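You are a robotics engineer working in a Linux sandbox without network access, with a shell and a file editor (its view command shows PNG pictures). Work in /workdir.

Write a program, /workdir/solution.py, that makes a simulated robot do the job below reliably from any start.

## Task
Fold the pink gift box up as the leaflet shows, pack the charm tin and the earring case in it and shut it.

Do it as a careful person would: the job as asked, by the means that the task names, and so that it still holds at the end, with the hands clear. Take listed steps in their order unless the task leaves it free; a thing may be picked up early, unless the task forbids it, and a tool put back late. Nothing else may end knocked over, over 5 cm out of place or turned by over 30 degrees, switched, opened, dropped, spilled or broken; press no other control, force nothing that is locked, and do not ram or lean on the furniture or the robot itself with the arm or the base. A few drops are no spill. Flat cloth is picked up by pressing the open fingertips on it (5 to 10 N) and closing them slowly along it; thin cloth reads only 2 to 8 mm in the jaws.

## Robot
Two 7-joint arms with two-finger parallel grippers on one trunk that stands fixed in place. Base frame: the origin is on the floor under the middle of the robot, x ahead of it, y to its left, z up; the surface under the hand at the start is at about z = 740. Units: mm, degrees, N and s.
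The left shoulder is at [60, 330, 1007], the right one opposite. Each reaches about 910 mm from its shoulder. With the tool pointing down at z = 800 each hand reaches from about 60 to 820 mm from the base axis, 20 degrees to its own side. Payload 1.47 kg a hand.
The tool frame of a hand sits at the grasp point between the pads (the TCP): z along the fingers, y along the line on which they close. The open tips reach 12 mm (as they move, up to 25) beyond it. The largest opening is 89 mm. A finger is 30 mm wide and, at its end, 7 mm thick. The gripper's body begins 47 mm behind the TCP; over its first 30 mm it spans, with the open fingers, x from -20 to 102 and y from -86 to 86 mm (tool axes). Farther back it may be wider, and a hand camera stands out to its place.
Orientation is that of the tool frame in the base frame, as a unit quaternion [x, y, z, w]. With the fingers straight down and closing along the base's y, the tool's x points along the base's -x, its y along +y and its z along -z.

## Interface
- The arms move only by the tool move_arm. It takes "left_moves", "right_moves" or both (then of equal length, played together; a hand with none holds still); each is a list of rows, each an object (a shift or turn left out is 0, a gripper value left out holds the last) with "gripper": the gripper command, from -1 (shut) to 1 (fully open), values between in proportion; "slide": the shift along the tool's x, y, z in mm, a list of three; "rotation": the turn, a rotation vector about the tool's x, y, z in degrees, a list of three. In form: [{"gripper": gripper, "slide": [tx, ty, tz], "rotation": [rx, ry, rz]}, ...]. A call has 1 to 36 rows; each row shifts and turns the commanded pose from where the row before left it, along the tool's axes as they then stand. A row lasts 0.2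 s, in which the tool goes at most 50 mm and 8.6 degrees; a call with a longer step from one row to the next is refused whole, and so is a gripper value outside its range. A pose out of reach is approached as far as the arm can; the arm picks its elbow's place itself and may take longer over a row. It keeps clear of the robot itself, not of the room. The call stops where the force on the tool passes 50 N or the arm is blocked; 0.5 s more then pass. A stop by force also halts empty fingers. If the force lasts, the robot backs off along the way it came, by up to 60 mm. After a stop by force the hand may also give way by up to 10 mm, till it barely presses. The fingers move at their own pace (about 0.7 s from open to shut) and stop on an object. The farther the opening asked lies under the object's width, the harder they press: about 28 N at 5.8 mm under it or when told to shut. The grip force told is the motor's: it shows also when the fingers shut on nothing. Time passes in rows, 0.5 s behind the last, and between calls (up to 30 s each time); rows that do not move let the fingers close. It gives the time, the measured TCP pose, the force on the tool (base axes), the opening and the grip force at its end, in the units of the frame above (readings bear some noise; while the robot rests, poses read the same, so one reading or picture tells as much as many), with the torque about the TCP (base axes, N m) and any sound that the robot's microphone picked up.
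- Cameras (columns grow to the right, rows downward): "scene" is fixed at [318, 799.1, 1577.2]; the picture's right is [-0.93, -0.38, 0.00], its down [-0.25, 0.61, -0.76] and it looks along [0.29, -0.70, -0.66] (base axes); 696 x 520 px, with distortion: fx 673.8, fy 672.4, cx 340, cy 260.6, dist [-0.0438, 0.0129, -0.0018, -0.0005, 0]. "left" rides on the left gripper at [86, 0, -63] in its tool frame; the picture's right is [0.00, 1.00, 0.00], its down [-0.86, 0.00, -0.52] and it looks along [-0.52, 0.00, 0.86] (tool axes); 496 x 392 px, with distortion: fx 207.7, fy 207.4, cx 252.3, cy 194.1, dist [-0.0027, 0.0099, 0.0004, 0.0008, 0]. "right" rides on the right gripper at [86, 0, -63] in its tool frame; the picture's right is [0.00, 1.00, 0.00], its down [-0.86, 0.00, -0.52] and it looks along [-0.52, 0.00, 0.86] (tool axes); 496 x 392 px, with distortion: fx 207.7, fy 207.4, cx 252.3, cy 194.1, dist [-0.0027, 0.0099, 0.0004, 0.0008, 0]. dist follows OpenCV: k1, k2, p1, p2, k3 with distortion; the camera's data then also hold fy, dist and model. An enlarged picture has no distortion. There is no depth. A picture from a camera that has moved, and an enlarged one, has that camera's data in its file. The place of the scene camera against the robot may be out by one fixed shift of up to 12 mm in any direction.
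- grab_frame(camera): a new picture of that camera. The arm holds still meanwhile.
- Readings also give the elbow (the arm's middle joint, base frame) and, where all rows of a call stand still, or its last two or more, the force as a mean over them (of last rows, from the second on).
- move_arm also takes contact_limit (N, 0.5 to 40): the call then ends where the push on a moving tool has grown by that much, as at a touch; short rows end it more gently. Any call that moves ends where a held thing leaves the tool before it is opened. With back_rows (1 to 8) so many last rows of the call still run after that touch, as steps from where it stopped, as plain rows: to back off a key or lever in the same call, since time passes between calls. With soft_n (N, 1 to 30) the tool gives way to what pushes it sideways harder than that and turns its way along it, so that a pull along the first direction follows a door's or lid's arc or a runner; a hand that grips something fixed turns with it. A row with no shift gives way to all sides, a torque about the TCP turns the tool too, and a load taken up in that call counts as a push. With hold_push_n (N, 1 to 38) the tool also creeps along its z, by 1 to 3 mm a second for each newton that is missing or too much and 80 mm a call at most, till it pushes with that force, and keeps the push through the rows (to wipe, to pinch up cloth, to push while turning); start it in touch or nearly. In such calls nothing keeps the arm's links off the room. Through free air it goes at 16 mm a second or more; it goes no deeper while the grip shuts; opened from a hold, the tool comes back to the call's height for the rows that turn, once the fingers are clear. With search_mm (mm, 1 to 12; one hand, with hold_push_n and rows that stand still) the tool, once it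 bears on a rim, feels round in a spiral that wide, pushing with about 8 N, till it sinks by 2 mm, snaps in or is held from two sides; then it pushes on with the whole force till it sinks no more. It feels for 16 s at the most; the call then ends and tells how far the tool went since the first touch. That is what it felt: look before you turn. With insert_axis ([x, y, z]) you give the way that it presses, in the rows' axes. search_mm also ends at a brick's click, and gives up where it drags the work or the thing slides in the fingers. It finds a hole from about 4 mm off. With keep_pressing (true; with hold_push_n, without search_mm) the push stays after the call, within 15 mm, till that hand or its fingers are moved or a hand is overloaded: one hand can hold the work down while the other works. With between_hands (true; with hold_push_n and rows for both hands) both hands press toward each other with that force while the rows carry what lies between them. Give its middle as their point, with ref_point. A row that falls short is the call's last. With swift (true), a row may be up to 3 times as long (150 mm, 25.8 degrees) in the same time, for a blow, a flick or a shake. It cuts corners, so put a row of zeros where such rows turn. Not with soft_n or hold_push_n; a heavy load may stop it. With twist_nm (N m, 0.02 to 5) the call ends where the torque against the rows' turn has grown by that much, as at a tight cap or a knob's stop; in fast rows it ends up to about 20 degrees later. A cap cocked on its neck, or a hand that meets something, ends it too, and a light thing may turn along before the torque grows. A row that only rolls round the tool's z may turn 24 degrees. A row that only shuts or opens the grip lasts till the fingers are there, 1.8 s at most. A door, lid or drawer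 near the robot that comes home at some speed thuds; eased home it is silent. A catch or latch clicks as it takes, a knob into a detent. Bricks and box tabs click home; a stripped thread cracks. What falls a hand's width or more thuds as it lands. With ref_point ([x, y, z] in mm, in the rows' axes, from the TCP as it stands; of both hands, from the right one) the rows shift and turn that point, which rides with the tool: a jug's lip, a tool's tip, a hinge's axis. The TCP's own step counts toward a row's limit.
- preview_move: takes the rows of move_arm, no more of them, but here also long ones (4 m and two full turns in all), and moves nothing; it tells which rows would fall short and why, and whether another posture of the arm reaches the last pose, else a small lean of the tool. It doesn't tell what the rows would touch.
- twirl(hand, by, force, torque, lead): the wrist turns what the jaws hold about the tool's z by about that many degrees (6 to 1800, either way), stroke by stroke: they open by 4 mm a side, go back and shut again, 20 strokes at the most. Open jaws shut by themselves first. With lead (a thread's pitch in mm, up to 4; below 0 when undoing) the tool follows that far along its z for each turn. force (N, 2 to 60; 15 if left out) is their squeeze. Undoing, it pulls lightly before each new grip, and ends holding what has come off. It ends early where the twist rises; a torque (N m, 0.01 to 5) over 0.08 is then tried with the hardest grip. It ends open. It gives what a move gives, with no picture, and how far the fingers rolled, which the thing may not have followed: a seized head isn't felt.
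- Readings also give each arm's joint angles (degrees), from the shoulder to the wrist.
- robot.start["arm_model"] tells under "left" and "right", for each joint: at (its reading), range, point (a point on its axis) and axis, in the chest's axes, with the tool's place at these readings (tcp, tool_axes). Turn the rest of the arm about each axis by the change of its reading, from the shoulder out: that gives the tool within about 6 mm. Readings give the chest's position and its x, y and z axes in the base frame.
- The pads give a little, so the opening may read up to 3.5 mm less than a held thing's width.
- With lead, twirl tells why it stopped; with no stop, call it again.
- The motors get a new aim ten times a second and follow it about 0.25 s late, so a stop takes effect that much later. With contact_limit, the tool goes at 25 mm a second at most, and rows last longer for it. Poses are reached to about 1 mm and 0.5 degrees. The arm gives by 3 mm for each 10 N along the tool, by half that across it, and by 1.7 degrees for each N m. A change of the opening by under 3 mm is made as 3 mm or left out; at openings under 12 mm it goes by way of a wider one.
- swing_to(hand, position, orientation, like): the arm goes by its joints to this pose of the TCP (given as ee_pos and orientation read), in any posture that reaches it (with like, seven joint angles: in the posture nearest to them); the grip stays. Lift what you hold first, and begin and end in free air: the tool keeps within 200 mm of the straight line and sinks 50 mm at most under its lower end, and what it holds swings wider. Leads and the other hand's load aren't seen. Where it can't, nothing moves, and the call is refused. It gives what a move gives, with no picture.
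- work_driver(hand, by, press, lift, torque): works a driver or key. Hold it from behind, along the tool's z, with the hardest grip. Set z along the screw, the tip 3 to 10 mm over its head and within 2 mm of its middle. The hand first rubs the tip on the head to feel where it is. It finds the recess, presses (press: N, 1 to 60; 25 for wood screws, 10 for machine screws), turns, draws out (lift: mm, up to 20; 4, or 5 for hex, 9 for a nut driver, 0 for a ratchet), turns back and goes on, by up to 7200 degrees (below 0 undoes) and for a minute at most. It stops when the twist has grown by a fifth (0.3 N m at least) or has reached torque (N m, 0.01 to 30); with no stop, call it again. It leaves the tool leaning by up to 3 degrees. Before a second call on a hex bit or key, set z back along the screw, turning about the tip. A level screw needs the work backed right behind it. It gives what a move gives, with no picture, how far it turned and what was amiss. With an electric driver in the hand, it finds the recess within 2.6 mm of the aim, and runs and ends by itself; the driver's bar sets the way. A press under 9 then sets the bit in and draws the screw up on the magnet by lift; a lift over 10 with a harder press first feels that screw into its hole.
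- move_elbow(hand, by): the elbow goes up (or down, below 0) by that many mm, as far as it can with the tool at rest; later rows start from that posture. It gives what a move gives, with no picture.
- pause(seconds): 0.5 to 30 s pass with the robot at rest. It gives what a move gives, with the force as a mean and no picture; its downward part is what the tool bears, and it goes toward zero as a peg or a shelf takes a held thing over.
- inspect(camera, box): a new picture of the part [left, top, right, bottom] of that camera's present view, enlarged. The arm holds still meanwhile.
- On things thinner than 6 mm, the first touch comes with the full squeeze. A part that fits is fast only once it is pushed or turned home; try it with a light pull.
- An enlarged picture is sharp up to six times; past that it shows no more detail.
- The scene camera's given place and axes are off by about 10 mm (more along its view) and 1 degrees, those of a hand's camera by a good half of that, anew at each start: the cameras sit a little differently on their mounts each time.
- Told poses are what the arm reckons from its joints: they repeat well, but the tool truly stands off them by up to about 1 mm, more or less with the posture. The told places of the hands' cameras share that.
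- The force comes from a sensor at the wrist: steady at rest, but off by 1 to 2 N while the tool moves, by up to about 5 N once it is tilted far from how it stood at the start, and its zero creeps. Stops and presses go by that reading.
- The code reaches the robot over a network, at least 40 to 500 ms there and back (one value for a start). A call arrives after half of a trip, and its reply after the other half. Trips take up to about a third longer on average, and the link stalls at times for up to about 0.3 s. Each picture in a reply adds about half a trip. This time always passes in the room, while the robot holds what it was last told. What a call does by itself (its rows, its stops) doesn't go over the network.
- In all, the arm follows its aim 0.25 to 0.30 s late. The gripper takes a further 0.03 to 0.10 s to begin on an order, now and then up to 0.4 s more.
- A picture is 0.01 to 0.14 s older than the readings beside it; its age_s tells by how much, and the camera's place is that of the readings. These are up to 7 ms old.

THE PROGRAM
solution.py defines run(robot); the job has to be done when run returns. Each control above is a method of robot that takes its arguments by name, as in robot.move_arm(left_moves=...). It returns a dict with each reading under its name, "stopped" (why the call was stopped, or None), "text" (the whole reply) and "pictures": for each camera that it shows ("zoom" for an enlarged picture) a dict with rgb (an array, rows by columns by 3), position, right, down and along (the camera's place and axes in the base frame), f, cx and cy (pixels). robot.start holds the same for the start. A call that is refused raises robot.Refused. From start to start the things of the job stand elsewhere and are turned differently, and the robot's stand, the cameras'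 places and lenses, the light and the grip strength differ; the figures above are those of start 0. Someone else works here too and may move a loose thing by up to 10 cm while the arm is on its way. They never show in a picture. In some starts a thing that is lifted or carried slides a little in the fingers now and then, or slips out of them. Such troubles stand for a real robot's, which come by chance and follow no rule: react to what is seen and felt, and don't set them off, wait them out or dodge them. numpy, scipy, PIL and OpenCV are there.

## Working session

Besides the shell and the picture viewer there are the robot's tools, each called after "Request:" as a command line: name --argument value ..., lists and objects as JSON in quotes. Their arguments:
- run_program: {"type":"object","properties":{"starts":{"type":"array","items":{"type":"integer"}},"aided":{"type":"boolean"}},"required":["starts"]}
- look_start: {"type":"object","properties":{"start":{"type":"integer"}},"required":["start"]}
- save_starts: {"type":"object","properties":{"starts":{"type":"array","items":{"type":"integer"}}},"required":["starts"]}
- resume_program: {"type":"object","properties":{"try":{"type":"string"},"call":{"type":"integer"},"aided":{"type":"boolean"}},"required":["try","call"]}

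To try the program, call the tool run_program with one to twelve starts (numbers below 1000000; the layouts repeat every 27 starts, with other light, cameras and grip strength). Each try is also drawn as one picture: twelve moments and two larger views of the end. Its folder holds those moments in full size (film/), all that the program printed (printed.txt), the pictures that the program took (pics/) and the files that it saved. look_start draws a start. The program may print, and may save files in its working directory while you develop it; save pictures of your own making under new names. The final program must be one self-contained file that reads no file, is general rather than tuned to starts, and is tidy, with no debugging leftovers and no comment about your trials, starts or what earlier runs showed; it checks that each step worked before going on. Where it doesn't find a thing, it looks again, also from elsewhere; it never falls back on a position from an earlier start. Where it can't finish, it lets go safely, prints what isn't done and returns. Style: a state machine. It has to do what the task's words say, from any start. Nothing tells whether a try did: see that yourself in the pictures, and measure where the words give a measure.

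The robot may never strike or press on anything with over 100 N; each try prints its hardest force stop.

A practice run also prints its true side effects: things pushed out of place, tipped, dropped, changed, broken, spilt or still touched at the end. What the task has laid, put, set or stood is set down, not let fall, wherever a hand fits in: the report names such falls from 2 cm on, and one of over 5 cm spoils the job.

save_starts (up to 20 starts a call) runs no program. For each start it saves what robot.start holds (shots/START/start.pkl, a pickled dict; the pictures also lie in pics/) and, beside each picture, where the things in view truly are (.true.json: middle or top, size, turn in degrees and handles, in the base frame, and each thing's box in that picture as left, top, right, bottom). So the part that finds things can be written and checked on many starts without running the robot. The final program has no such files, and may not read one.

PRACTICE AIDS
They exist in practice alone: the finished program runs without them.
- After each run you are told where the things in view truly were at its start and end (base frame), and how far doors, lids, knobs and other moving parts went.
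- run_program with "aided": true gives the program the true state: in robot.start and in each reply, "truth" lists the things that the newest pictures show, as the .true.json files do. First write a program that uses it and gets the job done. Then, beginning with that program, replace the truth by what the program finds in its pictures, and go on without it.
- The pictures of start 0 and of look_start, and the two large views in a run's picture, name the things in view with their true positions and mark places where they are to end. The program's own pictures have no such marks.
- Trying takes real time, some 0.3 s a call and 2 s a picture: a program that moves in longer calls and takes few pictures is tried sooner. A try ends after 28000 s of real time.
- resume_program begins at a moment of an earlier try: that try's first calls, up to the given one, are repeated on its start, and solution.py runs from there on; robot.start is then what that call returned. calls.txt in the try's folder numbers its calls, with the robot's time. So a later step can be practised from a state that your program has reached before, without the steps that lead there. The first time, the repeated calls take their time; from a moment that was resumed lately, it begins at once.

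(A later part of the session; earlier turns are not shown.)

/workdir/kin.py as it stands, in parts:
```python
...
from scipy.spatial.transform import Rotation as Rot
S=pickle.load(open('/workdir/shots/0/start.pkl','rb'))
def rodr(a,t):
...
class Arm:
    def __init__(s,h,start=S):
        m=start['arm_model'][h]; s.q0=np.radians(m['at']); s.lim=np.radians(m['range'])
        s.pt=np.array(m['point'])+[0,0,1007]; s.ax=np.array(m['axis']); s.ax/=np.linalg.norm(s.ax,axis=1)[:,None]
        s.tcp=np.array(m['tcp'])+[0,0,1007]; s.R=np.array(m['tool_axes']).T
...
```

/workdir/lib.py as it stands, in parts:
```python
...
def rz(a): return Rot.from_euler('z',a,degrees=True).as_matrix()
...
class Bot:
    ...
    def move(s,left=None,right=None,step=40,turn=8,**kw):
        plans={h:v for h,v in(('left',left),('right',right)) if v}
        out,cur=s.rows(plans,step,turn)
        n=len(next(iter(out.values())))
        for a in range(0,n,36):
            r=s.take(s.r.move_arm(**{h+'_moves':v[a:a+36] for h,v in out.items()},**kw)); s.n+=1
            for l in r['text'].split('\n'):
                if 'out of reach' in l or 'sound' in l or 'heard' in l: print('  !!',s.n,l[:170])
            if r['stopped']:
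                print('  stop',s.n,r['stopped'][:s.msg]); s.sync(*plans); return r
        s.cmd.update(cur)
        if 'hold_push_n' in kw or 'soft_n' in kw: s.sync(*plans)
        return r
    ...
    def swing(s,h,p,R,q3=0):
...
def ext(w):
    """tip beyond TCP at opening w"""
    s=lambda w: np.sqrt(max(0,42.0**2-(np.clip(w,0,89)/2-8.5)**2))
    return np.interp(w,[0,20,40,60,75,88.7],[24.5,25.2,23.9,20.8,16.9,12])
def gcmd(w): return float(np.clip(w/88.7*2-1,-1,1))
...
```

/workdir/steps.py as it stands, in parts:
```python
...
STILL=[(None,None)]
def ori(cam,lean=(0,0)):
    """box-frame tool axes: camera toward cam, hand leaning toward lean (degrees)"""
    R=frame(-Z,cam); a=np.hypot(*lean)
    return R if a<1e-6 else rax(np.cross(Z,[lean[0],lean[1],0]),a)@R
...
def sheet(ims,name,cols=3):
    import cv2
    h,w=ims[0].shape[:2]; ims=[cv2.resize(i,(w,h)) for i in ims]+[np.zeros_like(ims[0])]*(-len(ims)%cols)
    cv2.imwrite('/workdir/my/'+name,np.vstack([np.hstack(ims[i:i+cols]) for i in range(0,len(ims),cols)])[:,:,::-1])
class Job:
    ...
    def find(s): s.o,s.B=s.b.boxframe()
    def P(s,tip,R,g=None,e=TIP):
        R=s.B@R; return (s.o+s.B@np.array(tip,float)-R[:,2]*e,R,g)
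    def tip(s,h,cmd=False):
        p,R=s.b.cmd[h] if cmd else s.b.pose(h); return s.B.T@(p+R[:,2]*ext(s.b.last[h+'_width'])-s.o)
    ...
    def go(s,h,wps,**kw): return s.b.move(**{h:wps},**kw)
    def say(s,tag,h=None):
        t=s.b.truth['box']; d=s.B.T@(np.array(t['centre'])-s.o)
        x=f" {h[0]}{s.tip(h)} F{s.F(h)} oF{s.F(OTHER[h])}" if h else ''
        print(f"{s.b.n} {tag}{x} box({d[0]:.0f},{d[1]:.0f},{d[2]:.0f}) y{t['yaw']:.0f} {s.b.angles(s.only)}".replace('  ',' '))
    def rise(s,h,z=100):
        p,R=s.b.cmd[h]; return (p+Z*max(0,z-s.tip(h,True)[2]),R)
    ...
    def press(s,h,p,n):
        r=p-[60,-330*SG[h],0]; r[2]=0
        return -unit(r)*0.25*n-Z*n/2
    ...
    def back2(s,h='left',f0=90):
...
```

Request:
resume_program --try "runs/025_start21" --call 136 --aided true

```text
start 21: the program ran to its end; ended at 473 s after 36 calls; force stops 0; side effects: none; picture: runs/034_start21/film.png
truly, at the start (base frame, mm): pink gift box middle [529.0, 27.0, 741.0], turned -97.0 degrees; charm tin middle [531.0, 275.0, 748.0], turned 51.0 degrees; pink gift box inside top [531.0, 27.0, 743.0], turned -97.0 degrees; earring case middle [484.0, -339.0, 748.0], turned -147.0 degrees; pink gift box left front ear middle [451.0, 144.0, 741.0], turned to -0.0 degrees (shut 90.0, open 0.0); pink gift box right front ear middle [424.0, -68.0, 741.0], turned to -0.0 degrees (shut 90.0, open 0.0); pink gift box left side middle [543.0, 133.0, 741.0], turned to -0.0 degrees (shut 90.0, open 0.0); pink gift box wall top middle [409.0, 42.0, 741.0], turned to -0.0 degrees (shut 90.0, open 0.0); pink gift box right side middle [516.0, -80.0, 741.0], turned to -0.0 degrees (shut 90.0, open 0.0); pink gift box front wall middle [438.0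, 38.0, 741.0], turned to -0.0 degrees (shut 90.0, open 0.0); pink gift box inner wall middle [381.0, 45.0, 741.0], turned to -0.0 degrees (shut 90.0, open 0.0); pink gift box right back ear middle [607.0, -91.0, 741.0], turned to 0.0 degrees (shut 90.0, open 0.0); pink gift box left back ear middle [634.0, 121.0, 741.0], turned to 0.0 degrees (shut 90.0, open 0.0); pink gift box back wall middle [621.0, 15.0, 741.0], turned to -0.0 degrees (shut 90.0, open 0.0); pink gift box right lid wing middle [698.0, -91.0, 741.0], turned to 0.0 degrees (shut 90.0, open 0.0); pink gift box left lid wing middle [722.0, 99.0, 741.0], turned to 0.0 degrees (shut 90.0, open 0.0)
truly, at the end (base frame, mm): pink gift box middle [514.0, -96.0, 741.0], turned 0.0 degrees; charm tin middle [531.0, 275.0, 748.0], turned 51.0 degrees; earring case middle [484.0, -339.0, 748.0], turned -147.0 degrees; pink gift box wall top middle [514.0, -160.0, 793.0], turned to 78.3 degrees (shut 90.0, open 0.0); pink gift box front wall middle [514.0, -163.0, 767.0], turned to 89.6 degrees (shut 90.0, open 0.0); pink gift box inner wall middle [514.0, -156.0, 769.0], turned to 100.8 degrees (shut 90.0, open 0.0); pink gift box lid flap middle [514.0, -152.0, 765.0], turned to 84.4 degrees (shut 90.0, open 0.0); pink gift box left front ear middle [461.0, -160.0, 767.0], turned to 89.6 degrees (shut 90.0, open 0.0); pink gift box lid middle [514.0, -89.0, 789.0], turned to 95.3 degrees (shut 90.0, open 0.0); pink gift box right side middle [596.0, -97.0, 767.0], turned to 89.8 degrees (shut 90.0, open 0.0); pink gift box right lid wing middle [591.0, -92.0, 770.0], turned to 89.8 degrees (shut 90.0, open 0.0); pink gift box left side middle [432.0, -96.0, 767.0], turned to 89.8 degrees (shut 90.0,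 open 0.0); pink gift box left lid wing middle [437.0, -91.0, 770.0], turned to 89.5 degrees (shut 90.0, open 0.0); pink gift box back wall middle [514.0, -29.0, 767.0], turned to 87.7 degrees (shut 90.0, open 0.0); pink gift box left back ear middle [461.0, -33.0, 767.0], turned to 89.9 degrees (shut 90.0, open 0.0)
truly, parts that move: pink gift box left front ear turns from 90 (shut) to 0 (open) degrees: -0 at the start, -0 to 89.6 on the way, 89.6 at the end; pink gift box right front ear turns from 90 (shut) to 0 (open) degrees: -0 at the start, -0 to -0 on the way, -0 at the end; pink gift box left side turns from 90 (shut) to 0 (open) degrees: -0 at the start, -0 to 89.8 on the way, 89.8 at the end; pink gift box wall top turns from 90 (shut) to 0 (open) degrees: -0 at the start, -0 to 78.4 on the way, 78.3 at the end; pink gift box right side turns from 90 (shut) to 0 (open) degrees: -0 at the start, -0 to 89.8 on the way, 89.8 at the end; pink gift box front wall turns from 90 (shut) to 0 (open) degrees: -0 at the start, -0 to 89.6 on the way, 89.6 at the end; pink gift box inner wall turns from 90 (shut) to 0 (open) degrees: -0 at the start, -0 to 100.8 on the way, 100.8 at the end; pink gift box right back ear turns from 90 (shut) to 0 (open) degrees: 0 at the start, 0 to 172 on the way, 89.9 at the end
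1,-1,2) y1 LLW=90 LF=66 RLW=90
14 up l[ 0.5 152.6 164.3] F[1.7 1.3 0.6] oF[-0.4 -1.6 22.6] box(-2,-1,3) y1 BW=46 LLW=90 LID=14 LF=56 RLW=90
15 down l[ 0.2 230.  83.5] F[0.5 1.7 0.5] oF[-0.5 -1.8 22.7] box(-1,-1,1) y1 BW=20 LLW=90 LID=2 LF=59 RLW=90
16 free l[ -0.7 239.5 139.8] F[-0.3 -0.2 -0.7] oF[-0.3 -1.8 22.3] box(-1,-1,1) y1 BW=16 LLW=90 LF=59 RLW=90
17 behind l[ -0.2 228.7  8.7] F[0. 0.3 0.7] oF[-0.2 -1.4 22.2] box(-1,-1,1) y1 BW=16 LLW=90 LID=1 LF=75 RLW=90
18 38 l[ -0.5 188.3 94.5] F[-0.7 -0.2 -0.3] oF[ 0.1 -2.8 21.6] box(-1,-1,4) y1 BW=36 LLW=90 LID=6 LF=60 RLW=90
19 up l[ -0.1 53.9 153.5] F[-0.4 -0.2 0.2] oF[ 0.3 -1.8 21.4] box(-1,-1,3) y1 BW=90 LLW=90 LID=8 LF=60 RLW=90
20 45 l[-0.3 29. 92.7] F[-0.1 -0.1 2. ] oF[ 0.5 -1.4 21.4] box(-1,-1,1) y1 BW=90 LLW=90 LID=43 LF=60 RLW=90
21 open l[-0.5 51.9 71.6] F[-0.2 -0.1 2.2] oF[ 0.4 -1.2 21.1] box(-1,-1,1) y1 BW=90 LLW=90 LID=44 LF=60 RLW=90
22 62 65.5 l[ 0.1 42.9 62.2] F[0. 0.1 1.8] oF[ 0.4 -1.8 21.3] box(-1,-1,1) y1 BW=90 LLW=90 LID=57 LF=60 RLW=90
23 let go r[ -0.5 -81.5 116.8] F[ 0. -0.5 -0.3] oF[-0.9 -0.2 1.9] box(-1,-1,1) y1 BW=90 LLW=90 LID=57 LF=60 RLW=90
24 tuck r[ -0.1 -63.1 67.9] F[ 0.3 -3. -0.5] oF[-1.1 3.  3. ] box(-1,0,1) y0 BW=87 LLW=90 LID=71 LF=103 RLW=90
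24 l[ 0.9 41.7 51.2] F[-1.1 3.  3. ] oF[ 0.3 -3. -0.5] box(-1,0,1) y0 BW=87 LLW=90 LID=71 LF=103 RLW=90
  stop 25 stopped in row 3 (left hand): the held t
25 in r[ -0.6 -68.3 57.9] F[ 0. -2.5 -0.1] oF[-0.7 1.3 1.3] box(-1,-1,1) y0 BW=87 LLW=90 LID=78 LF=98 RLW=90
25 l[ 1.1 39.8 49.5] F[-0.7 1.3 1.3] oF[ 0. -2.5 -0.1] box(-1,-1,1) y0 BW=87 LLW=90 LID=78 LF=98 RLW=90
26 off r[ -0.2 -96.9 65.6] F[ 0.2 -0.3 -0.4] oF[-1.3 -0.2 1.4] box(-1,-3,1) y0 BW=86 LLW=90 LID=78 LF=94 RLW=90
27 down l[ 0.5 38.7 47.2] F[-0.9 -0.3 2.4] oF[-0.1 -0.3 -0.4] box(-2,-4,1) y0 BW=87 LLW=90 LID=84 LF=93 RLW=90
28 down l[ 0.5 38.8 45.3] F[-0.4 0.2 3. ] oF[-0. -0.4 -0.5] box(-2,-4,1) y0 BW=88 LLW=90 LID=89 LF=90 RLW=90
29 down l[ 0.3 38.5 43.7] F[ 0. -0.8 3.3] oF[-0. -0.4 -0.5] box(-2,-3,1) y0 BW=88 LLW=90 LID=93 LF=87 RLW=90
30 down l[ 0.4 38. 41. ] F[-0.8 -0.4 4.7] oF[-0.1 -0.4 -0.5] box(-2,-3,1) y0 BW=88 LLW=90 LID=95 LF=85 RLW=90
31 free l[-0.1 44.4 98.4] F[-0.6 -0.2 0.4] oF[-0.1 -0.4 -0.5] box(-3,-2,1) y0 BW=88 LLW=90 LID=95 LF=84 RLW=90
32 end box(-3,-2,1) y0 BW=88 LLW=90 LID=95 LF=84 RLW=90
[87.7, 95.3, 84.4]
32 end box(-3,-2,1) y0 BW=88 LLW=90 LID=95 LF=84 RLW=90
[87.7, 95.3, 84.4]
32 end box(-3,-2,1) y0 BW=88 LLW=90 LID=95 LF=84 RLW=90
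[87.7, 95.3, 84.4]
```

```bash
cd /workdir
cat > solution.py <<'EOF'
import sys; sys.path.insert(0,'/workdir')
from steps import *
def run(robot):
    j=Job(robot); b=j.b; h='right'; j.only=''
    j.go('left',[(b.cmd['left'][0]+[0,0,20],None)])
    R=ori(Y); e=ext(88.7)
    def down(y,n):
        j.find()
        j.go(h,[j.P((0,y,60),R,1,e),j.P((0,y,10),R,1,e)])
        q=j.P((0,y,T),R,1,e); j.go(h,[q,(q[0]+j.press(h,q[0],n*1.3),q[1])]+STILL*2,step=3); j.say('press',h)
    def up():
        j.go(h,[j.rise(h,60)]); j.say('up')
    def arcs(legs,rho):
        p,Rr=b.cmd[h]; w=[]
        for sg,a in legs:
            if rho: p=p+Rr[:,0]*sg*6; w.append((p,Rr))
            n=int(abs(a)/4)+1
            for _ in range(n):
                Rr=rz(a/n/2)@Rr; p=p+Rr[:,0]*sg*rho*abs(np.radians(a/n)); Rr=rz(a/n/2)@Rr; w.append((p,Rr))
        j.go(h,w+STILL); j.say(f'rho {rho} turn {sum(a for _,a in legs)}',h)
    p,Rr=b.cmd[h]
    j.go(h,[(p,ori(-Y)),j.P((0,92,200),ori(X)),j.P((0,92,150),R)])
    for rho,sg in((0,1),(50,-1),(90,1),(130,-1),(180,1)):
        down(92,18); arcs([(-1,sg*10),(1,sg*20),(-1,sg*10)],rho); up()
EOF
```

```text
(no output)
```

Request:
run_program --starts '[21]' --aided true

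```text
start 21: the program ran to its end; ended at 47 s after 22 calls; force stops 0; side effects: none; picture: runs/035_start21/film.png
truly, at the start (base frame, mm): pink gift box middle [529.0, 27.0, 741.0], turned -97.0 degrees; charm tin middle [531.0, 275.0, 748.0], turned 51.0 degrees; pink gift box inside top [531.0, 27.0, 743.0], turned -97.0 degrees; earring case middle [484.0, -339.0, 748.0], turned -147.0 degrees; pink gift box left front ear middle [451.0, 144.0, 741.0], turned to -0.0 degrees (shut 90.0, open 0.0); pink gift box right front ear middle [424.0, -68.0, 741.0], turned to -0.0 degrees (shut 90.0, open 0.0); pink gift box left side middle [543.0, 133.0, 741.0], turned to -0.0 degrees (shut 90.0, open 0.0); pink gift box wall top middle [409.0, 42.0, 741.0], turned to -0.0 degrees (shut 90.0, open 0.0); pink gift box right side middle [516.0, -80.0, 741.0], turned to -0.0 degrees (shut 90.0, open 0.0); pink gift box front wall middle [438.0, 38.0, 741.0], turned to -0.0 degrees (shut 90.0, open 0.0); pink gift box inner wall middle [381.0, 45.0, 741.0], turned to -0.0 degrees (shut 90.0, open 0.0); pink gift box right back ear middle [607.0, -91.0, 741.0], turned to 0.0 degrees (shut 90.0, open 0.0); pink gift box left back ear middle [634.0, 121.0, 741.0], turned to 0.0 degrees (shut 90.0, open 0.0); pink gift box back wall middle [621.0, 15.0, 741.0], turned to -0.0 degrees (shut 90.0, open 0.0); pink gift box right lid wing middle [698.0, -91.0, 741.0], turned to 0.0 degrees (shut 90.0, open 0.0); pink gift box left lid wing middle [722.0, 99.0, 741.0], turned to 0.0 degrees (shut 90.0, open 0.0)
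truly, at the end (base frame, mm): pink gift box middle [529.0, 27.0, 741.0], turned -97.0 degrees; charm tin middle [531.0, 275.0, 748.0], turned 51.0 degrees; pink gift box inside top [531.0, 27.0, 743.0], turned -97.0 degrees; earring case middle [484.0, -339.0, 748.0], turned -147.0 degrees; pink gift box left front ear middle [451.0, 144.0, 741.0], turned to -0.0 degrees (shut 90.0, open 0.0); pink gift box left side middle [543.0, 133.0, 741.0], turned to -0.0 degrees (shut 90.0, open 0.0); pink gift box wall top middle [409.0, 42.0, 741.0], turned to -0.0 degrees (shut 90.0, open 0.0); pink gift box front wall middle [438.0, 38.0, 741.0], turned to -0.0 degrees (shut 90.0, open 0.0); pink gift box inner wall middle [381.0, 45.0, 741.0], turned to -0.0 degrees (shut 90.0, open 0.0); pink gift box right front ear middle [424.0, -68.0, 741.0], turned to -0.0 degrees (shut 90.0, open 0.0); pink gift box right side middle [516.0, -80.0, 741.0], turned to -0.0 degrees (shut 90.0, open 0.0); pink gift box left back ear middle [634.0, 121.0, 741.0], turned to 0.0 degrees (shut 90.0, open 0.0); pink gift box right back ear middle [607.0, -91.0, 741.0], turned to 0.0 degrees (shut 90.0, open 0.0); pink gift box back wall middle [621.0, 15.0, 741.0], turned to -0.0 degrees (shut 90.0, open 0.0); pink gift box right lid wing middle [698.0, -91.0, 741.0], turned to 0.0 degrees (shut 90.0, open 0.0); pink gift box left lid wing middle [722.0, 99.0, 741.0], turned to 0.0 degrees (shut 90.0, open 0.0)
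truly, parts that move: pink gift box left front ear turns from 90 (shut) to 0 (open) degrees: -0 at the start, -0 to -0 on the way, -0 at the end; pink gift box right front ear turns from 90 (shut) to 0 (open) degrees: -0 at the start, -0 to -0 on the way, -0 at the end; pink gift box left side turns from 90 (shut) to 0 (open) degrees: -0 at the start, -0 to -0 on the way, -0 at the end; pink gift box wall top turns from 90 (shut) to 0 (open) degrees: -0 at the start, -0 to -0 on the way, -0 at the end; pink gift box right side turns from 90 (shut) to 0 (open) degrees: -0 at the start, -0 to -0 on the way, -0 at the end; pink gift box front wall turns from 90 (shut) to 0 (open) degrees: -0 at the start, -0 to -0 on the way, -0 at the end; pink gift box inner wall turns from 90 (shut) to 0 (open) degrees: -0 at the start, -0 to -0 on the way, -0 at the end; pink gift box right back ear turns from 90 (shut) to 0 (open) degrees: 0 at the start, 0 to 0 on the way, 0 at the end
  !! 2 right hand out of reach, approached as far as the arm can: row 12 (row 12: joint 7 at its end (1 is at the shoulder); short by 0.0 mm and 7.0 degrees)
  !! 3 right hand out of reach, approached as far as the arm can: row 1 (row 1: joint 7 at its end (1 is at the shoulder); short by 21.0 mm and 0.0 degrees)
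4 press r[185.4 -73.8 250.3] F[-0.1 0.1 -0.2] oF[-0. -0.1 0. ] box(0,0,1) y-97 
  !! 5 right hand out of reach, approached as far as the arm can: row 1 (row 1: joint 7 at its end (1 is at the shoulder); short by 0.0 mm and 3.0 degrees)
5 rho 0 turn 40 r[185.4 -73.8 250.2] F[-0.  0.2 -0.1] oF[ 0. -0.1 0.1] box(0,0,1) y-97 
6 up box(0,0,1) y-97 
8 press r[185.3 -73.1 250.8] F[ 0.  0.2 -0.5] oF[ 0.1 -0. -0.1] box(0,0,1) y-97 
9 rho 50 turn -40 r[183.1 -68.5 250.4] F[ 0.4 0.3 -0.5] oF[ 0.  0. -0.1] box(0,0,1) y-97 
10 up box(0,0,1) y-97 
12 press r[185.4 -73.6 250.9] F[ 0.1 0.1 -0.4] oF[ 0.1 -0.  0.1] box(0,0,1) y-97 
13 rho 90 turn 40 r[181.5 -72.1 248.9] F[ 0.1 0.4 -0.4] oF[ 0.1 -0.1 0. ] box(0,0,1) y-97 
14 up box(0,0,1) y-97 
16 press r[185.9 -73.8 251.4] F[ 0.2 0.3 -0.3] oF[0.1 0. 0. ] box(0,0,1) y-97 
17 rho 130 turn -40 r[183.2 -69.9 251.1] F[ 0.2 0. -0.3] oF[0.2 0.1 0. ] box(0,0,1) y-97 
18 up box(0,0,1) y-97 
20 press r[185.8 -73.5 251.2] F[ 0.2 0.2 -0.5] oF[0.1 0.1 0. ] box(0,0,1) y-97 
21 rho 180 turn 40 r[182.9 -72.4 249.5] F[ 0.1 0.3 -0.3] oF[0.1 0. 0.1] box(0,0,1) y-97 
22 up box(0,0,1) y-97
```

```bash
cd /workdir; python - <<'EOF'
s=open('solution.py').read()
s=s.replace("j.go(h,[(p,ori(-Y)),j.P((0,92,200),ori(X)),j.P((0,92,150),R)])","b.swing(h,*j.P((0,92,200),R)[:2])")
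open('solution.py','w').write(s)
import pickle,numpy as np
S=pickle.load(open('shots/0/start.pkl','rb'))
print({k:v for k,v in S['arm_model']['right'].items()})
for i in range(27):
    S=pickle.load(open(f'shots/{i}/start.pkl','rb'))
    print(i,S['left_ee_pos'],S['right_ee_pos'],S['left_joint angles'][6],S['right_joint angles'][6],S['chest position'],S['chest axes'][0])
EOF
```

```text
{'at': [83.86, -25.78, -48.86, 115.27, -19.32, 82.75, -139.46], 'range': [[-175.0, 175.0], [-116.0, 118.0], [-175.0, 175.0], [-3.0, 181.0], [-175.0, 175.0], [-95.0, 178.0], [-175.0, 175.0]], 'point': [[60.0, -330.0, 0.0], [60.0, -330.0, 0.0], [46.4, -456.7, 263.8], [89.0, -430.0, 278.9], [371.0, -222.8, 308.4], [371.0, -222.8, 308.4], [428.8, -173.4, 211.5]], 'axis': [[0.0, 0.0, 1.0], [-0.9943, 0.107, 0.0], [-0.0465, -0.4325, 0.9005], [-0.5816, 0.7446, 0.3276], [0.7543, 0.6444, -0.1256], [-0.6496, 0.7603, -0.0008], [0.001, -0.0002, -1.0]], 'slides': [False, False, False, False, False, False, False], 'tcp': [429.0, -173.5, 61.7], 'tool_axes': [[-1.0, 0.0004, -0.001], [0.0004, 1.0, -0.0002], [0.001, -0.0002, -1.0]]}
0 [338.9, 617.8, 1032.4] [428.8, -173.8, 1068.7] 132.1 -139.5 [0.1, 0.1, 1007.1] [1.0, -0.0004, 0.0]
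1 [461.5, 655.1, 1012.8] [424.7, -184.3, 1039.9] 140.7 -139.4 [-0.2, -0.0, 1006.9] [1.0, -0.0004, 0.0]
2 [376.6, 106.7, 1068.2] [445.9, -206.1, 1009.2] -142.7 -131.5 [0.1, -0.2, 1006.8] [1.0, -0.0004, 0.0]
3 [472.2, 249.9, 1007.0] [472.3, -215.1, 1001.0] -145.3 -137.3 [-0.0, 0.1, 1006.9] [1.0, -0.0004, 0.0]
4 [433.6, 159.5, 1052.1] [544.6, -276.0, 975.7] -152.7 -147.6 [-0.2, 0.1, 1007.1] [1.0, -0.0004, 0.0]
5 [457.2, 69.2, 982.9] [464.0, -315.3, 1025.4] -146.8 -157.8 [0.1, -0.1, 1007.1] [1.0, -0.0004, 0.0]
6 [483.6, 337.5, 1014.1] [382.0, -85.7, 1057.4] -160.0 -141.4 [-0.0, -0.1, 1006.9] [1.0, -0.0004, 0.0]
7 [438.3, 148.9, 1054.7] [418.0, -198.3, 1048.2] -152.0 -138.5 [0.2, -0.1, 1007.1] [1.0, -0.0004, 0.0]
8 [399.5, 233.0, 1054.9] [445.3, -125.2, 1014.1] -157.1 -150.4 [-0.0, 0.2, 1007.0] [1.0, 0.0, 0.0]
9 [422.2, 188.8, 1071.5] [355.8, -600.1, 1032.7] -154.6 135.6 [-0.1, 0.0, 1007.0] [1.0, -0.0004, 0.0]
10 [417.3, 200.7, 1037.2] [417.7, -197.8, 1078.4] -155.0 -139.4 [0.1, 0.1, 1006.9] [1.0, -0.0004, 0.0]
11 [486.3, 218.9, 975.8] [448.6, -115.0, 1006.7] -145.7 -150.6 [0.1, 0.0, 1007.0] [1.0, -0.0004, 0.0]
12 [493.3, 610.9, 981.8] [428.8, -317.4, 1040.3] 143.5 155.0 [-0.1, -0.1, 1007.0] [1.0, -0.0004, 0.0]
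13 [378.0, 101.8, 1067.7] [597.0, -279.3, 997.6] -142.5 -148.2 [-0.0, -0.1, 1007.2] [1.0, -0.0004, 0.0]
14 [472.1, 355.8, 1019.1] [417.1, -511.2, 1078.7] 162.5 143.0 [0.1, -0.1, 1007.0] [1.0, -0.0004, 0.0]
15 [412.0, 211.3, 1064.6] [440.2, -141.8, 1031.5] -155.9 -141.9 [-0.0, 0.1, 1007.0] [1.0, -0.0004, 0.0]
16 [453.2, 215.3, 1043.6] [430.5, -170.0, 1076.3] -150.1 -139.8 [0.1, 0.1, 1007.1] [1.0, -0.0004, 0.0]
17 [418.2, 198.5, 1017.9] [592.5, -293.9, 981.3] -155.0 -149.7 [0.1, -0.1, 1006.7] [1.0, -0.0004, 0.0]
18 [400.4, 231.9, 1065.6] [443.1, -133.3, 1052.0] -157.1 -148.7 [-0.1, 0.1, 1007.2] [1.0, 0.0, 0.0]
19 [389.9, -27.3, 1082.3] [481.1, -457.0, 1059.3] -132.6 147.1 [0.0, 0.2, 1007.1] [1.0, -0.0004, 0.0]
20 [440.6, 140.1, 1039.2] [529.2, -345.4, 1017.0] -151.5 155.7 [0.0, -0.1, 1007.1] [1.0, 0.0, 0.0]
21 [431.0, 169.4, 1023.8] [436.8, -152.4, 1033.9] -153.2 -141.1 [0.0, 0.0, 1007.0] [1.0, -0.0004, 0.0]
22 [419.9, 195.6, 1082.9] [541.1, -163.9, 978.2] -155.0 -131.5 [0.3, 0.0, 1007.0] [1.0, -0.0004, 0.0]
23 [439.6, 303.1, 1017.9] [450.9, -105.1, 1009.6] -149.6 -150.2 [-0.1, 0.0, 1007.0] [1.0, 0.0, 0.0]
24 [569.4, 329.0, 1030.9] [435.8, -155.9, 1035.0] -147.6 -140.9 [-0.2, 0.2, 1007.1] [1.0, -0.0004, 0.0]
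25 [442.7, 133.3, 1042.8] [407.9, -218.2, 1069.3] -149.7 -139.1 [0.0, -0.1, 1006.9] [1.0, -0.0004, 0.0]
26 [477.7, 235.1, 1006.8] [450.1, -108.0, 988.7] -152.7 -150.5 [-0.0, -0.0, 1007.0] [1.0, 0.0, 0.0]
```

Request:
run_program --starts '[21]' --aided true

```text
start 21: the program ran to its end; ended at 47 s after 22 calls; force stops 2, the hardest at 50 N; side effects: none; picture: runs/036_start21/film.png
truly, at the start (base frame, mm): pink gift box middle [529.0, 27.0, 741.0], turned -97.0 degrees; charm tin middle [531.0, 275.0, 748.0], turned 51.0 degrees; pink gift box inside top [531.0, 27.0, 743.0], turned -97.0 degrees; earring case middle [484.0, -339.0, 748.0], turned -147.0 degrees; pink gift box left front ear middle [451.0, 144.0, 741.0], turned to -0.0 degrees (shut 90.0, open 0.0); pink gift box right front ear middle [424.0, -68.0, 741.0], turned to -0.0 degrees (shut 90.0, open 0.0); pink gift box left side middle [543.0, 133.0, 741.0], turned to -0.0 degrees (shut 90.0, open 0.0); pink gift box wall top middle [409.0, 42.0, 741.0], turned to -0.0 degrees (shut 90.0, open 0.0); pink gift box right side middle [516.0, -80.0, 741.0], turned to -0.0 degrees (shut 90.0, open 0.0); pink gift box front wall middle [438.0, 38.0, 741.0], turned to -0.0 degrees (shut 90.0, open 0.0); pink gift box inner wall middle [381.0, 45.0, 741.0], turned to -0.0 degrees (shut 90.0, open 0.0); pink gift box right back ear middle [607.0, -91.0, 741.0], turned to 0.0 degrees (shut 90.0, open 0.0); pink gift box left back ear middle [634.0, 121.0, 741.0], turned to 0.0 degrees (shut 90.0, open 0.0); pink gift box back wall middle [621.0, 15.0, 741.0], turned to -0.0 degrees (shut 90.0, open 0.0); pink gift box right lid wing middle [698.0, -91.0, 741.0],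 turned to 0.0 degrees (shut 90.0, open 0.0); pink gift box left lid wing middle [722.0, 99.0, 741.0], turned to 0.0 degrees (shut 90.0, open 0.0)
truly, at the end (base frame, mm): pink gift box middle [487.0, 4.0, 742.0], turned -83.0 degrees; charm tin middle [531.0, 275.0, 748.0], turned 51.0 degrees; pink gift box inside top [488.0, 4.0, 743.0], turned -83.0 degrees; earring case middle [484.0, -339.0, 748.0], turned -147.0 degrees; pink gift box back wall middle [578.0, 15.0, 741.0], turned to 0.0 degrees (shut 90.0, open 0.0); pink gift box lid middle [664.0, 26.0, 742.0], turned to 0.1 degrees (shut 90.0, open 0.0); pink gift box right back ear middle [591.0, -91.0, 743.0], turned to 1.2 degrees (shut 90.0, open 0.0); pink gift box left back ear middle [564.0, 121.0, 743.0], turned to 1.2 degrees (shut 90.0, open 0.0); pink gift box right lid wing middle [679.0, -69.0, 742.0], turned to 0.9 degrees (shut 90.0, open 0.0); pink gift box left lid wing middle [656.0, 122.0, 742.0], turned to 0.6 degrees (shut 90.0, open 0.0); pink gift box right side middle [500.0, -102.0, 742.0], turned to 1.2 degrees (shut 90.0, open 0.0); pink gift box left side middle [473.0, 110.0, 742.0], turned to 1.2 degrees (shut 90.0, open 0.0); pink gift box lid flap middle [746.0, 36.0, 742.0], turned to 0.0 degrees (shut 90.0, open 0.0); pink gift box front wall middle [395.0, -8.0, 742.0], turned to -0.1 degrees (shut 90.0, open 0.0); pink gift box right front ear middle [408.0, -114.0, 742.0], turned to -0.0 degrees (shut 90.0, open 0.0); pink gift box wall top middle [366.0, -11.0, 742.0], turned to 0.0 degrees (shut 90.0, open 0.0)
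truly, parts that move: pink gift box left front ear turns from 90 (shut) to 0 (open) degrees: -0 at the start, -0 to -0 on the way, -0 at the end; pink gift box right front ear turns from 90 (shut) to 0 (open) degrees: -0 at the start, -0 to -0 on the way, -0 at the end; pink gift box left side turns from 90 (shut) to 0 (open) degrees: -0 at the start, -0 to 1.2 on the way, 1.2 at the end; pink gift box wall top turns from 90 (shut) to 0 (open) degrees: -0 at the start, -0 to -0 on the way, 0 at the end; pink gift box right side turns from 90 (shut) to 0 (open) degrees: -0 at the start, -0 to 1.2 on the way, 1.2 at the end; pink gift box front wall turns from 90 (shut) to 0 (open) degrees: -0 at the start, -0.1 to -0 on the way, -0.1 at the end; pink gift box inner wall turns from 90 (shut) to 0 (open) degrees: -0 at the start, -0 to -0 on the way, -0 at the end; pink gift box right back ear turns from 90 (shut) to 0 (open) degrees: 0 at the start, 0 to 1.2 on the way, 1.2 at the end
4 press r[ 0.5 91.9 2.8] F[-0.4 1.4 11.6] oF[ 0. -0. -0.] box(0,0,1) y-97 
5 rho 0 turn 40 r[-0.1 89.2 0.1] F[-0.5 -0.9 9.9] oF[ 0.  0. -0.1] box(3,-2,1) y-95 
  stop 6 stopped in row 2 (right hand): the held 
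6 up box(4,-1,1) y-95 
8 press r[-0.1 92.1 2.7] F[-0.8 1.6 12. ] oF[0.2 0.1 0. ] box(0,0,1) y-95 
9 rho 50 turn -40 r[ 2.4 88.6 -0.2] F[ 2.3 3.2 10. ] oF[-0.1 -0. -0.2] box(-10,-6,1) y-101 
10 up box(-9,-7,2) y-102 
12 press r[ 0.4 92.  2.5] F[ 0.1 1.4 12.1] oF[-0. 0. -0.] box(0,0,1) y-102 
13 rho 90 turn 40 r[ 2.2 86.8 0.1] F[-2.2 2.3 7.4] oF[0.1 0.2 0. ] box(33,1,1) y-81 
  stop 14 stopped in row 2 (right hand): the held 
14 up box(34,0,2) y-81 
16 press r[ 0.3 91.4 2.7] F[-1.2 2.4 12.2] oF[ 0.2 0. -0. ] box(0,0,1) y-81 
  stop 17 stopped in row 10 (right hand): the forc
17 rho 130 turn -40 r[ 3.5 84.2 1.9] F[0.1 0.1 2.4] oF[ 0.  0. -0.1] box(-16,-4,2) y-92 
18 up box(-16,-4,2) y-92 
20 press r[ 0.8 92.3 2.6] F[-0.2 1.6 14.9] oF[ 0.1 0.1 -0.1] box(0,0,1) y-92 
  stop 21 stopped in row 8 (right hand): the force
21 rho 180 turn 40 r[-0.4 67.3 1.9] F[ 0.6 -0.8 2.6] oF[ 0.1 0.1 -0.2] box(12,-21,2) y-83 
22 up box(12,-21,2) y-83
```

```bash
cd /workdir; cat > solution.py <<'EOF'
import sys; sys.path.insert(0,'/workdir')
from steps import *
def run(robot):
    j=Job(robot); b=j.b; h='right'; j.only=''; b.msg=90
    R=ori(Y)
    def down(y,n):
        j.find()
        j.go(h,[j.P((0,y,40),R,-1),j.P((0,y,10),R)]+STILL*2)
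        q=j.P((0,y,T),R); j.go(h,[q,(q[0]+j.press(h,q[0],n*1.3),q[1])]+STILL*2,step=3)
    def up():
        j.go(h,[j.rise(h,40)])
    def arcs(legs,rho,n):
        p,Rr=b.cmd[h]; w=[]
        for sg,a in legs:
            if rho: p=p+Rr[:,0]*sg*5; w.append((p,Rr))
            k=int(abs(a)/4)+1
            for _ in range(k):
                Rr=rz(a/k/2)@Rr; p=p+Rr[:,0]*sg*rho*abs(np.radians(a/k)); Rr=rz(a/k/2)@Rr; w.append((p,Rr))
        y0=b.truth['box']['yaw']
        j.go(h,w+STILL); j.say(f'n {n} rho {rho} turn {sum(a for _,a in legs)} got {b.truth["box"]["yaw"]-y0}',h)
    b.swing(h,*j.P((0,92,200),R)[:2])
    for rho,sg,n in((80,1,15),(120,-1,15),(160,1,15),(220,-1,15),(120,1,8),(160,-1,8),(160,1,25)):
        down(92,n); arcs([(-1,sg*10),(1,sg*20),(-1,sg*10)],rho,n); up()
EOF
```

```text
(no output)
```

Request:
run_program --starts '[21]' --aided true

```text
start 21: the program ran to its end; ended at 69 s after 29 calls; force stops 0; side effects: none; picture: runs/037_start21/film.png
truly, at the start (base frame, mm): pink gift box middle [529.0, 27.0, 741.0], turned -97.0 degrees; charm tin middle [531.0, 275.0, 748.0], turned 51.0 degrees; pink gift box inside top [531.0, 27.0, 743.0], turned -97.0 degrees; earring case middle [484.0, -339.0, 748.0], turned -147.0 degrees; pink gift box left front ear middle [451.0, 144.0, 741.0], turned to -0.0 degrees (shut 90.0, open 0.0); pink gift box right front ear middle [424.0, -68.0, 741.0], turned to -0.0 degrees (shut 90.0, open 0.0); pink gift box left side middle [543.0, 133.0, 741.0], turned to -0.0 degrees (shut 90.0, open 0.0); pink gift box wall top middle [409.0, 42.0, 741.0], turned to -0.0 degrees (shut 90.0, open 0.0); pink gift box right side middle [516.0, -80.0, 741.0], turned to -0.0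 degrees (shut 90.0, open 0.0); pink gift box front wall middle [438.0, 38.0, 741.0], turned to -0.0 degrees (shut 90.0, open 0.0); pink gift box inner wall middle [381.0, 45.0, 741.0], turned to -0.0 degrees (shut 90.0, open 0.0); pink gift box right back ear middle [607.0, -91.0, 741.0], turned to 0.0 degrees (shut 90.0, open 0.0); pink gift box left back ear middle [634.0, 121.0, 741.0], turned to 0.0 degrees (shut 90.0, open 0.0); pink gift box back wall middle [621.0, 15.0, 741.0], turned to -0.0 degrees (shut 90.0, open 0.0); pink gift box right lid wing middle [698.0, -91.0, 741.0], turned to 0.0 degrees (shut 90.0, open 0.0); pink gift box left lid wing middle [722.0, 99.0, 741.0], turned to 0.0 degrees (shut 90.0, open 0.0)
truly, at the end (base frame, mm): pink gift box middle [527.0, 22.0, 742.0], turned -95.0 degrees; charm tin middle [531.0, 275.0, 748.0], turned 51.0 degrees; pink gift box inside top [529.0, 21.0, 743.0], turned -95.0 degrees; earring case middle [484.0, -339.0, 748.0], turned -147.0 degrees; pink gift box back wall middle [619.0, 13.0, 741.0], turned to 0.0 degrees (shut 90.0, open 0.0); pink gift box lid middle [705.0, 5.0, 742.0], turned to 0.0 degrees (shut 90.0, open 0.0); pink gift box right back ear middle [608.0, -94.0, 742.0], turned to 0.3 degrees (shut 90.0, open 0.0); pink gift box left back ear middle [628.0, 119.0, 742.0], turned to 0.3 degrees (shut 90.0, open 0.0); pink gift box right lid wing middle [699.0, -91.0, 742.0], turned to 0.5 degrees (shut 90.0, open 0.0); pink gift box right side middle [517.0, -85.0, 742.0], turned to 0.3 degrees (shut 90.0, open 0.0); pink gift box left lid wing middle [717.0, 100.0, 742.0], turned to 0.6 degrees (shut 90.0, open 0.0); pink gift box left side middle [537.0, 128.0, 742.0], turned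 to 0.3 degrees (shut 90.0, open 0.0); pink gift box lid flap middle [787.0, -3.0, 742.0], turned to 0.0 degrees (shut 90.0, open 0.0); pink gift box front wall middle [435.0, 30.0, 742.0], turned to -0.0 degrees (shut 90.0, open 0.0); pink gift box right front ear middle [425.0, -76.0, 742.0], turned to -0.0 degrees (shut 90.0, open 0.0); pink gift box wall top middle [406.0, 33.0, 741.0], turned to 0.0 degrees (shut 90.0, open 0.0)
truly, parts that move: pink gift box left front ear turns from 90 (shut) to 0 (open) degrees: -0 at the start, -0 to -0 on the way, -0 at the end; pink gift box right front ear turns from 90 (shut) to 0 (open) degrees: -0 at the start, -0 to -0 on the way, -0 at the end; pink gift box left side turns from 90 (shut) to 0 (open) degrees: -0 at the start, -0 to 0.3 on the way, 0.3 at the end; pink gift box wall top turns from 90 (shut) to 0 (open) degrees: -0 at the start, -0 to -0 on the way, 0 at the end; pink gift box right side turns from 90 (shut) to 0 (open) degrees: -0 at the start, -0 to 0.3 on the way, 0.3 at the end; pink gift box front wall turns from 90 (shut) to 0 (open) degrees: -0 at the start, -0 to -0 on the way, -0 at the end; pink gift box inner wall turns from 90 (shut) to 0 (open) degrees: -0 at the start, -0 to -0 on the way, -0 at the end; pink gift box right back ear turns from 90 (shut) to 0 (open) degrees: 0 at the start, 0 to 0.3 on the way, 0.3 at the end
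4 n 15 rho 80 turn 40 got 7.0 r[ 0.8 88.2 2.5] F[-2.7 2.5 9. ] oF[0.1 0. 0.1] box(14,-0,1) y-90 
8 n 15 rho 120 turn -40 got -10.0 r[ 2.4 90.1 2.4] F[ 3.1 2.8 10. ] oF[ 0.1 -0.  0.1] box(-18,3,1) y-100 
12 n 15 rho 160 turn 40 got 12.0 r[ 0.7 89.2 2.5] F[-1.9 2.6 8.7] oF[-0.  0.1 -0.1] box(19,4,1) y-88 
16 n 15 rho 220 turn -40 got -15.0 r[ 3.2 90.9 2.4] F[ 2.7 2.9 10. ] oF[ 0.1 -0.  0. ] box(-26,7,1) y-103 
20 n 8 rho 120 turn 40 got 7.0 r[ 1.5 88.7 2.7] F[-1.7 2.4 5.7] oF[ 0.1 -0.1 -0.1] box(11,2,2) y-96 
24 n 8 rho 160 turn -40 got -9.0 r[ 2.6 90.8 2.6] F[1.9 2.2 7. ] oF[-0.1 -0.1 0. ] box(-15,5,1) y-105 
28 n 25 rho 160 turn 40 got 10.0 r[ 0.5 89.4 2.6] F[-3.5 3.9 14.1] oF[-0.1 -0.  0.2] box(17,2,1) y-95
```

```bash
cd /workdir; cat > solution.py <<'EOF'
import sys; sys.path.insert(0,'/workdir')
from steps import *
def run(robot):
    j=Job(robot); b=j.b; h='right'; j.only=''; b.msg=90
    R=ori(Y)
    def down(y,n,w):
        j.find(); e=ext(w)
        j.go(h,[j.P((0,y,40),R,gcmd(w),e),j.P((0,y,10),R,None,e)]+STILL*2)
        q=j.P((0,y,T),R,None,e); j.go(h,[q,(q[0]+j.press(h,q[0],n*1.3),q[1])]+STILL*2,step=3)
    def up():
        j.go(h,[j.rise(h,40)])
    def arcs(legs,rho,n):
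        p,Rr=b.cmd[h]; w=[]
        for sg,a in legs:
            if rho: p=p+Rr[:,0]*sg*5; w.append((p,Rr))
            k=int(abs(a)/4)+1
            for _ in range(k):
                Rr=rz(a/k/2)@Rr; p=p+Rr[:,0]*sg*rho*abs(np.radians(a/k)); Rr=rz(a/k/2)@Rr; w.append((p,Rr))
        y0=b.truth['box']['yaw']
        j.go(h,w+STILL); j.say(f'w {b.last[h+"_width"]} rho {rho} turn {sum(a for _,a in legs)} got {b.truth["box"]["yaw"]-y0}',h)
    b.swing(h,*j.P((0,92,200),R)[:2])
    for rho,sg,w in((200,1,30),(200,-1,45),(200,1,58),(130,-1,45)):
        down(92,15,w); arcs([(-1,sg*10),(1,sg*20),(-1,sg*10)],rho,15); up()
    def push(pt,sg,ang,c):
        j.find(); pt=np.array([pt[0],pt[1],0.]); c=np.array([c[0],c[1],0.]); u=X*np.sign(pt[0])
        Q=lambda a,out,z: j.P(c+rz(a)@(pt+u*(6.25+out)-c)+Z*z,rz(a)@R,-1)
        y0=b.truth['box']['yaw']
        j.go(h,[Q(0,12,40),Q(0,12,6)]+STILL); j.go(h,[Q(0,12,-1.5)]+STILL,step=4)
        j.go(h,[Q(0,0,-1.5)]+[Q(a,0,-1.5) for a in np.linspace(0,sg*ang,int(ang/4)+1)]+STILL); j.say(f'push {sg*ang} got {b.truth["box"]["yaw"]-y0}',h)
        j.go(h,[Q(sg*ang,8,3),Q(sg*ang,8,40)])
    push((120,194),1,30,(0,-20)); push((-120,194),-1,30,(0,-20)); push((-131,-85),1,30,(0,130)); push((131,-85),-1,30,(0,130))
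EOF
```

```text
(no output)
```

Request:
run_program --starts '[21]' --aided true

```text
start 21: the program ran to its end; ended at 67 s after 33 calls; force stops 3, the hardest at 50 N; side effects: none; picture: runs/038_start21/film.png
truly, at the start (base frame, mm): pink gift box middle [529.0, 27.0, 741.0], turned -97.0 degrees; charm tin middle [531.0, 275.0, 748.0], turned 51.0 degrees; pink gift box inside top [531.0, 27.0, 743.0], turned -97.0 degrees; earring case middle [484.0, -339.0, 748.0], turned -147.0 degrees; pink gift box left front ear middle [451.0, 144.0, 741.0], turned to -0.0 degrees (shut 90.0, open 0.0); pink gift box right front ear middle [424.0, -68.0, 741.0], turned to -0.0 degrees (shut 90.0, open 0.0); pink gift box left side middle [543.0, 133.0, 741.0], turned to -0.0 degrees (shut 90.0, open 0.0); pink gift box wall top middle [409.0, 42.0, 741.0], turned to -0.0 degrees (shut 90.0, open 0.0); pink gift box right side middle [516.0, -80.0, 741.0], turned to -0.0 degrees (shut 90.0, open 0.0); pink gift box front wall middle [438.0, 38.0, 741.0], turned to -0.0 degrees (shut 90.0, open 0.0); pink gift box inner wall middle [381.0, 45.0, 741.0], turned to -0.0 degrees (shut 90.0, open 0.0); pink gift box right back ear middle [607.0, -91.0, 741.0], turned to 0.0 degrees (shut 90.0, open 0.0); pink gift box left back ear middle [634.0, 121.0, 741.0], turned to 0.0 degrees (shut 90.0, open 0.0); pink gift box back wall middle [621.0, 15.0, 741.0], turned to -0.0 degrees (shut 90.0, open 0.0); pink gift box right lid wing middle [698.0, -91.0, 741.0], turned to 0.0 degrees (shut 90.0, open 0.0); pink gift box left lid wing middle [722.0, 99.0, 741.0], turned to 0.0 degrees (shut 90.0, open 0.0)
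truly, at the end (base frame, mm): pink gift box middle [484.0, 143.0, 742.0], turned -99.0 degrees; charm tin middle [537.0, 294.0, 748.0], turned 64.0 degrees; pink gift box inside top [486.0, 142.0, 743.0], turned -99.0 degrees; earring case middle [485.0, -341.0, 748.0], turned -148.0 degrees; pink gift box right front ear middle [376.0, 51.0, 742.0], turned to 0.0 degrees (shut 90.0, open 0.0); pink gift box right side middle [467.0, 37.0, 742.0], turned to -0.0 degrees (shut 90.0, open 0.0); pink gift box front wall middle [393.0, 157.0, 742.0], turned to -0.0 degrees (shut 90.0, open 0.0); pink gift box wall top middle [364.0, 162.0, 742.0], turned to 0.0 degrees (shut 90.0, open 0.0); pink gift box inner wall middle [336.0, 166.0, 742.0], turned to 0.0 degrees (shut 90.0, open 0.0); pink gift box right back ear middle [558.0, 23.0, 742.0], turned to 0.9 degrees (shut 90.0, open 0.0); pink gift box back wall middle [575.0, 128.0, 742.0], turned to -0.0 degrees (shut 90.0, open 0.0); pink gift box left front ear middle [409.0, 263.0, 742.0], turned to -0.0 degrees (shut 90.0, open 0.0); pink gift box left side middle [500.0, 249.0, 742.0], turned to 0.7 degrees (shut 90.0, open 0.0); pink gift box right lid wing middle [649.0, 20.0, 742.0], turned to -0.0 degrees (shut 90.0, open 0.0); pink gift box lid middle [661.0, 115.0, 742.0], turned to 0.0 degrees (shut 90.0, open 0.0); pink gift box left back ear middle [591.0, 234.0, 742.0], turned to 0.9 degrees (shut 90.0, open 0.0)
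truly, parts that move: pink gift box left front ear turns from 90 (shut) to 0 (open) degrees: -0 at the start, -0 to -0 on the way, -0 at the end; pink gift box right front ear turns from 90 (shut) to 0 (open) degrees: -0 at the start, -0 to -0 on the way, 0 at the end; pink gift box left side turns from 90 (shut) to 0 (open) degrees: -0 at the start, -0 to 0.8 on the way, 0.7 at the end; pink gift box wall top turns from 90 (shut) to 0 (open) degrees: -0 at the start, -0 to -0 on the way, 0 at the end; pink gift box right side turns from 90 (shut) to 0 (open) degrees: -0 at the start, -0 to 0.7 on the way, -0 at the end; pink gift box front wall turns from 90 (shut) to 0 (open) degrees: -0 at the start, -0.1 to -0 on the way, -0 at the end; pink gift box inner wall turns from 90 (shut) to 0 (open) degrees: -0 at the start, -0 to -0 on the way, 0 at the end; pink gift box right back ear turns from 90 (shut) to 0 (open) degrees: 0 at the start, 0 to 0.9 on the way, 0.9 at the end
4 w 29.9 rho 200 turn 40 got 20.0 r[-0.2 89.6 3. ] F[-2.2 2.6 9.3] oF[ 0.  0. -0.2] box(30,3,1) y-77 
8 w 46.0 rho 200 turn -40 got -21.0 r[ 2.8 89.6 2. ] F[2. 2.8 9.1] oF[0.1 0.1 0.1] box(-36,8,2) y-98 
  stop 12 stopped in row 8 (right hand): the force on the tool passed its limit at 50 N (the reading
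12 w 57.2 rho 200 turn 40 got 10.0 r[-1.2 70.9 2.9] F[ 0.2 -0.7 2.3] oF[-0.  0.3 -0.1] box(13,-17,2) y-88 
  stop 16 stopped in row 7 (right hand): the force on the tool passed its limit at 50 N (the reading
16 w 43.9 rho 130 turn -40 got -5.0 r[ 0.9 70.9 3.2] F[ 0.1 -0.1 1.5] oF[-0.1 0.  0.2] box(-8,-17,2) y-94 
  !! 20 right hand out of reach, approached as far as the arm can: row 8 (row 8: the arm is stretched; short by 9.0 mm and 2.0 degrees)
20 push 30 got 18.0 r[ 29.5 225.6 -0.2] F[2.6 0.1 4.4] oF[0. 0. 0.] box(-31,-6,2) y-76 
  !! 22 right hand out of reach, approached as far as the arm can: row 1 (row 1: the arm is stretched; short by 30.0 mm and 1.0 degrees)
  !! 24 right hand out of reach, approached as far as the arm can: row 3 (row 3: the arm is stretched; short by 11.0 mm and 2.0 degrees)
24 push -30 got 0.0 r[151.2 205.2 30.9] F[ 0.3 -0.1 -0.2] oF[ 0.1 -0.  0. ] box(0,0,2) y-76 
  !! 25 right hand out of reach, approached as far as the arm can: row 2 (row 2: the arm is stretched; short by 13.0 mm and 0.0 degrees)
  stop 28 stopped in row 10 (right hand): the force on the tool passed its limit at 50 N (the readin
28 push 30 got 0.0 r[337.5 -98.1 16.3] F[ 0.1 0.1 -0.3] oF[ 0.  0.1 -0.3] box(0,0,2) y-76 
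32 push -30 got -23.0 r[ 10.2 -125.6  -0.2] F[ 2.7 -0.4 3.5] oF[-0. -0.1 -0.1] box(-79,18,2) y-99
```

```bash
cd /workdir; cat > solution.py <<'EOF'
import sys; sys.path.insert(0,'/workdir')
from steps import *
def run(robot):
    j=Job(robot); b=j.b; h='right'; j.only=''; b.msg=90
    R=ori(Y)
    def down(y,n,Rr):
        j.find()
        j.go(h,[j.P((0,y,40),Rr,-1),j.P((0,y,10),Rr,None)]+STILL*2)
        q=j.P((0,y,T),Rr); j.go(h,[q,(q[0]+j.press(h,q[0],n*1.3),q[1])]+STILL*2,step=3)
    def circ(r,laps,turn,step,hp=0):
        p,Rr=b.cmd[h]; n=int(abs(laps)*2*np.pi*r/step); w=[]
        for t in np.linspace(0,1,n+1)[1:]:
            a=t*laps*2*np.pi; rr=r*min(1,t*abs(laps)*4,(1-t)*abs(laps)*4)
            w.append((p+rr*np.array([np.cos(a),np.sin(a),0]),rz(turn*t)@Rr))
        y0=b.truth['box']['yaw']
        j.go(h,w+STILL,step=50,**({'hold_push_n':hp} if hp else {})); j.say(f'r {r} laps {laps} turn {turn} rows {n} hp {hp} got {b.truth["box"]["yaw"]-y0}',h)
        j.go(h,[j.rise(h,40)]); j.find(); print('   slip',j.tip(h))
    b.swing(h,*j.P((0,92,200),R)[:2])
    for y,r,laps,turn,step,hp,n in((92,35,2,80,20,0,20),(92,35,2,-80,20,0,20),(30,35,2,80,20,0,20),(30,35,2,-80,20,15,15),(66,35,2,80,20,15,15),(92,20,3,-80,14,0,20)):
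        down(y,n,rz(-turn/2)@R); circ(r,laps,turn,step,hp)
EOF
```

```text
(no output)
```

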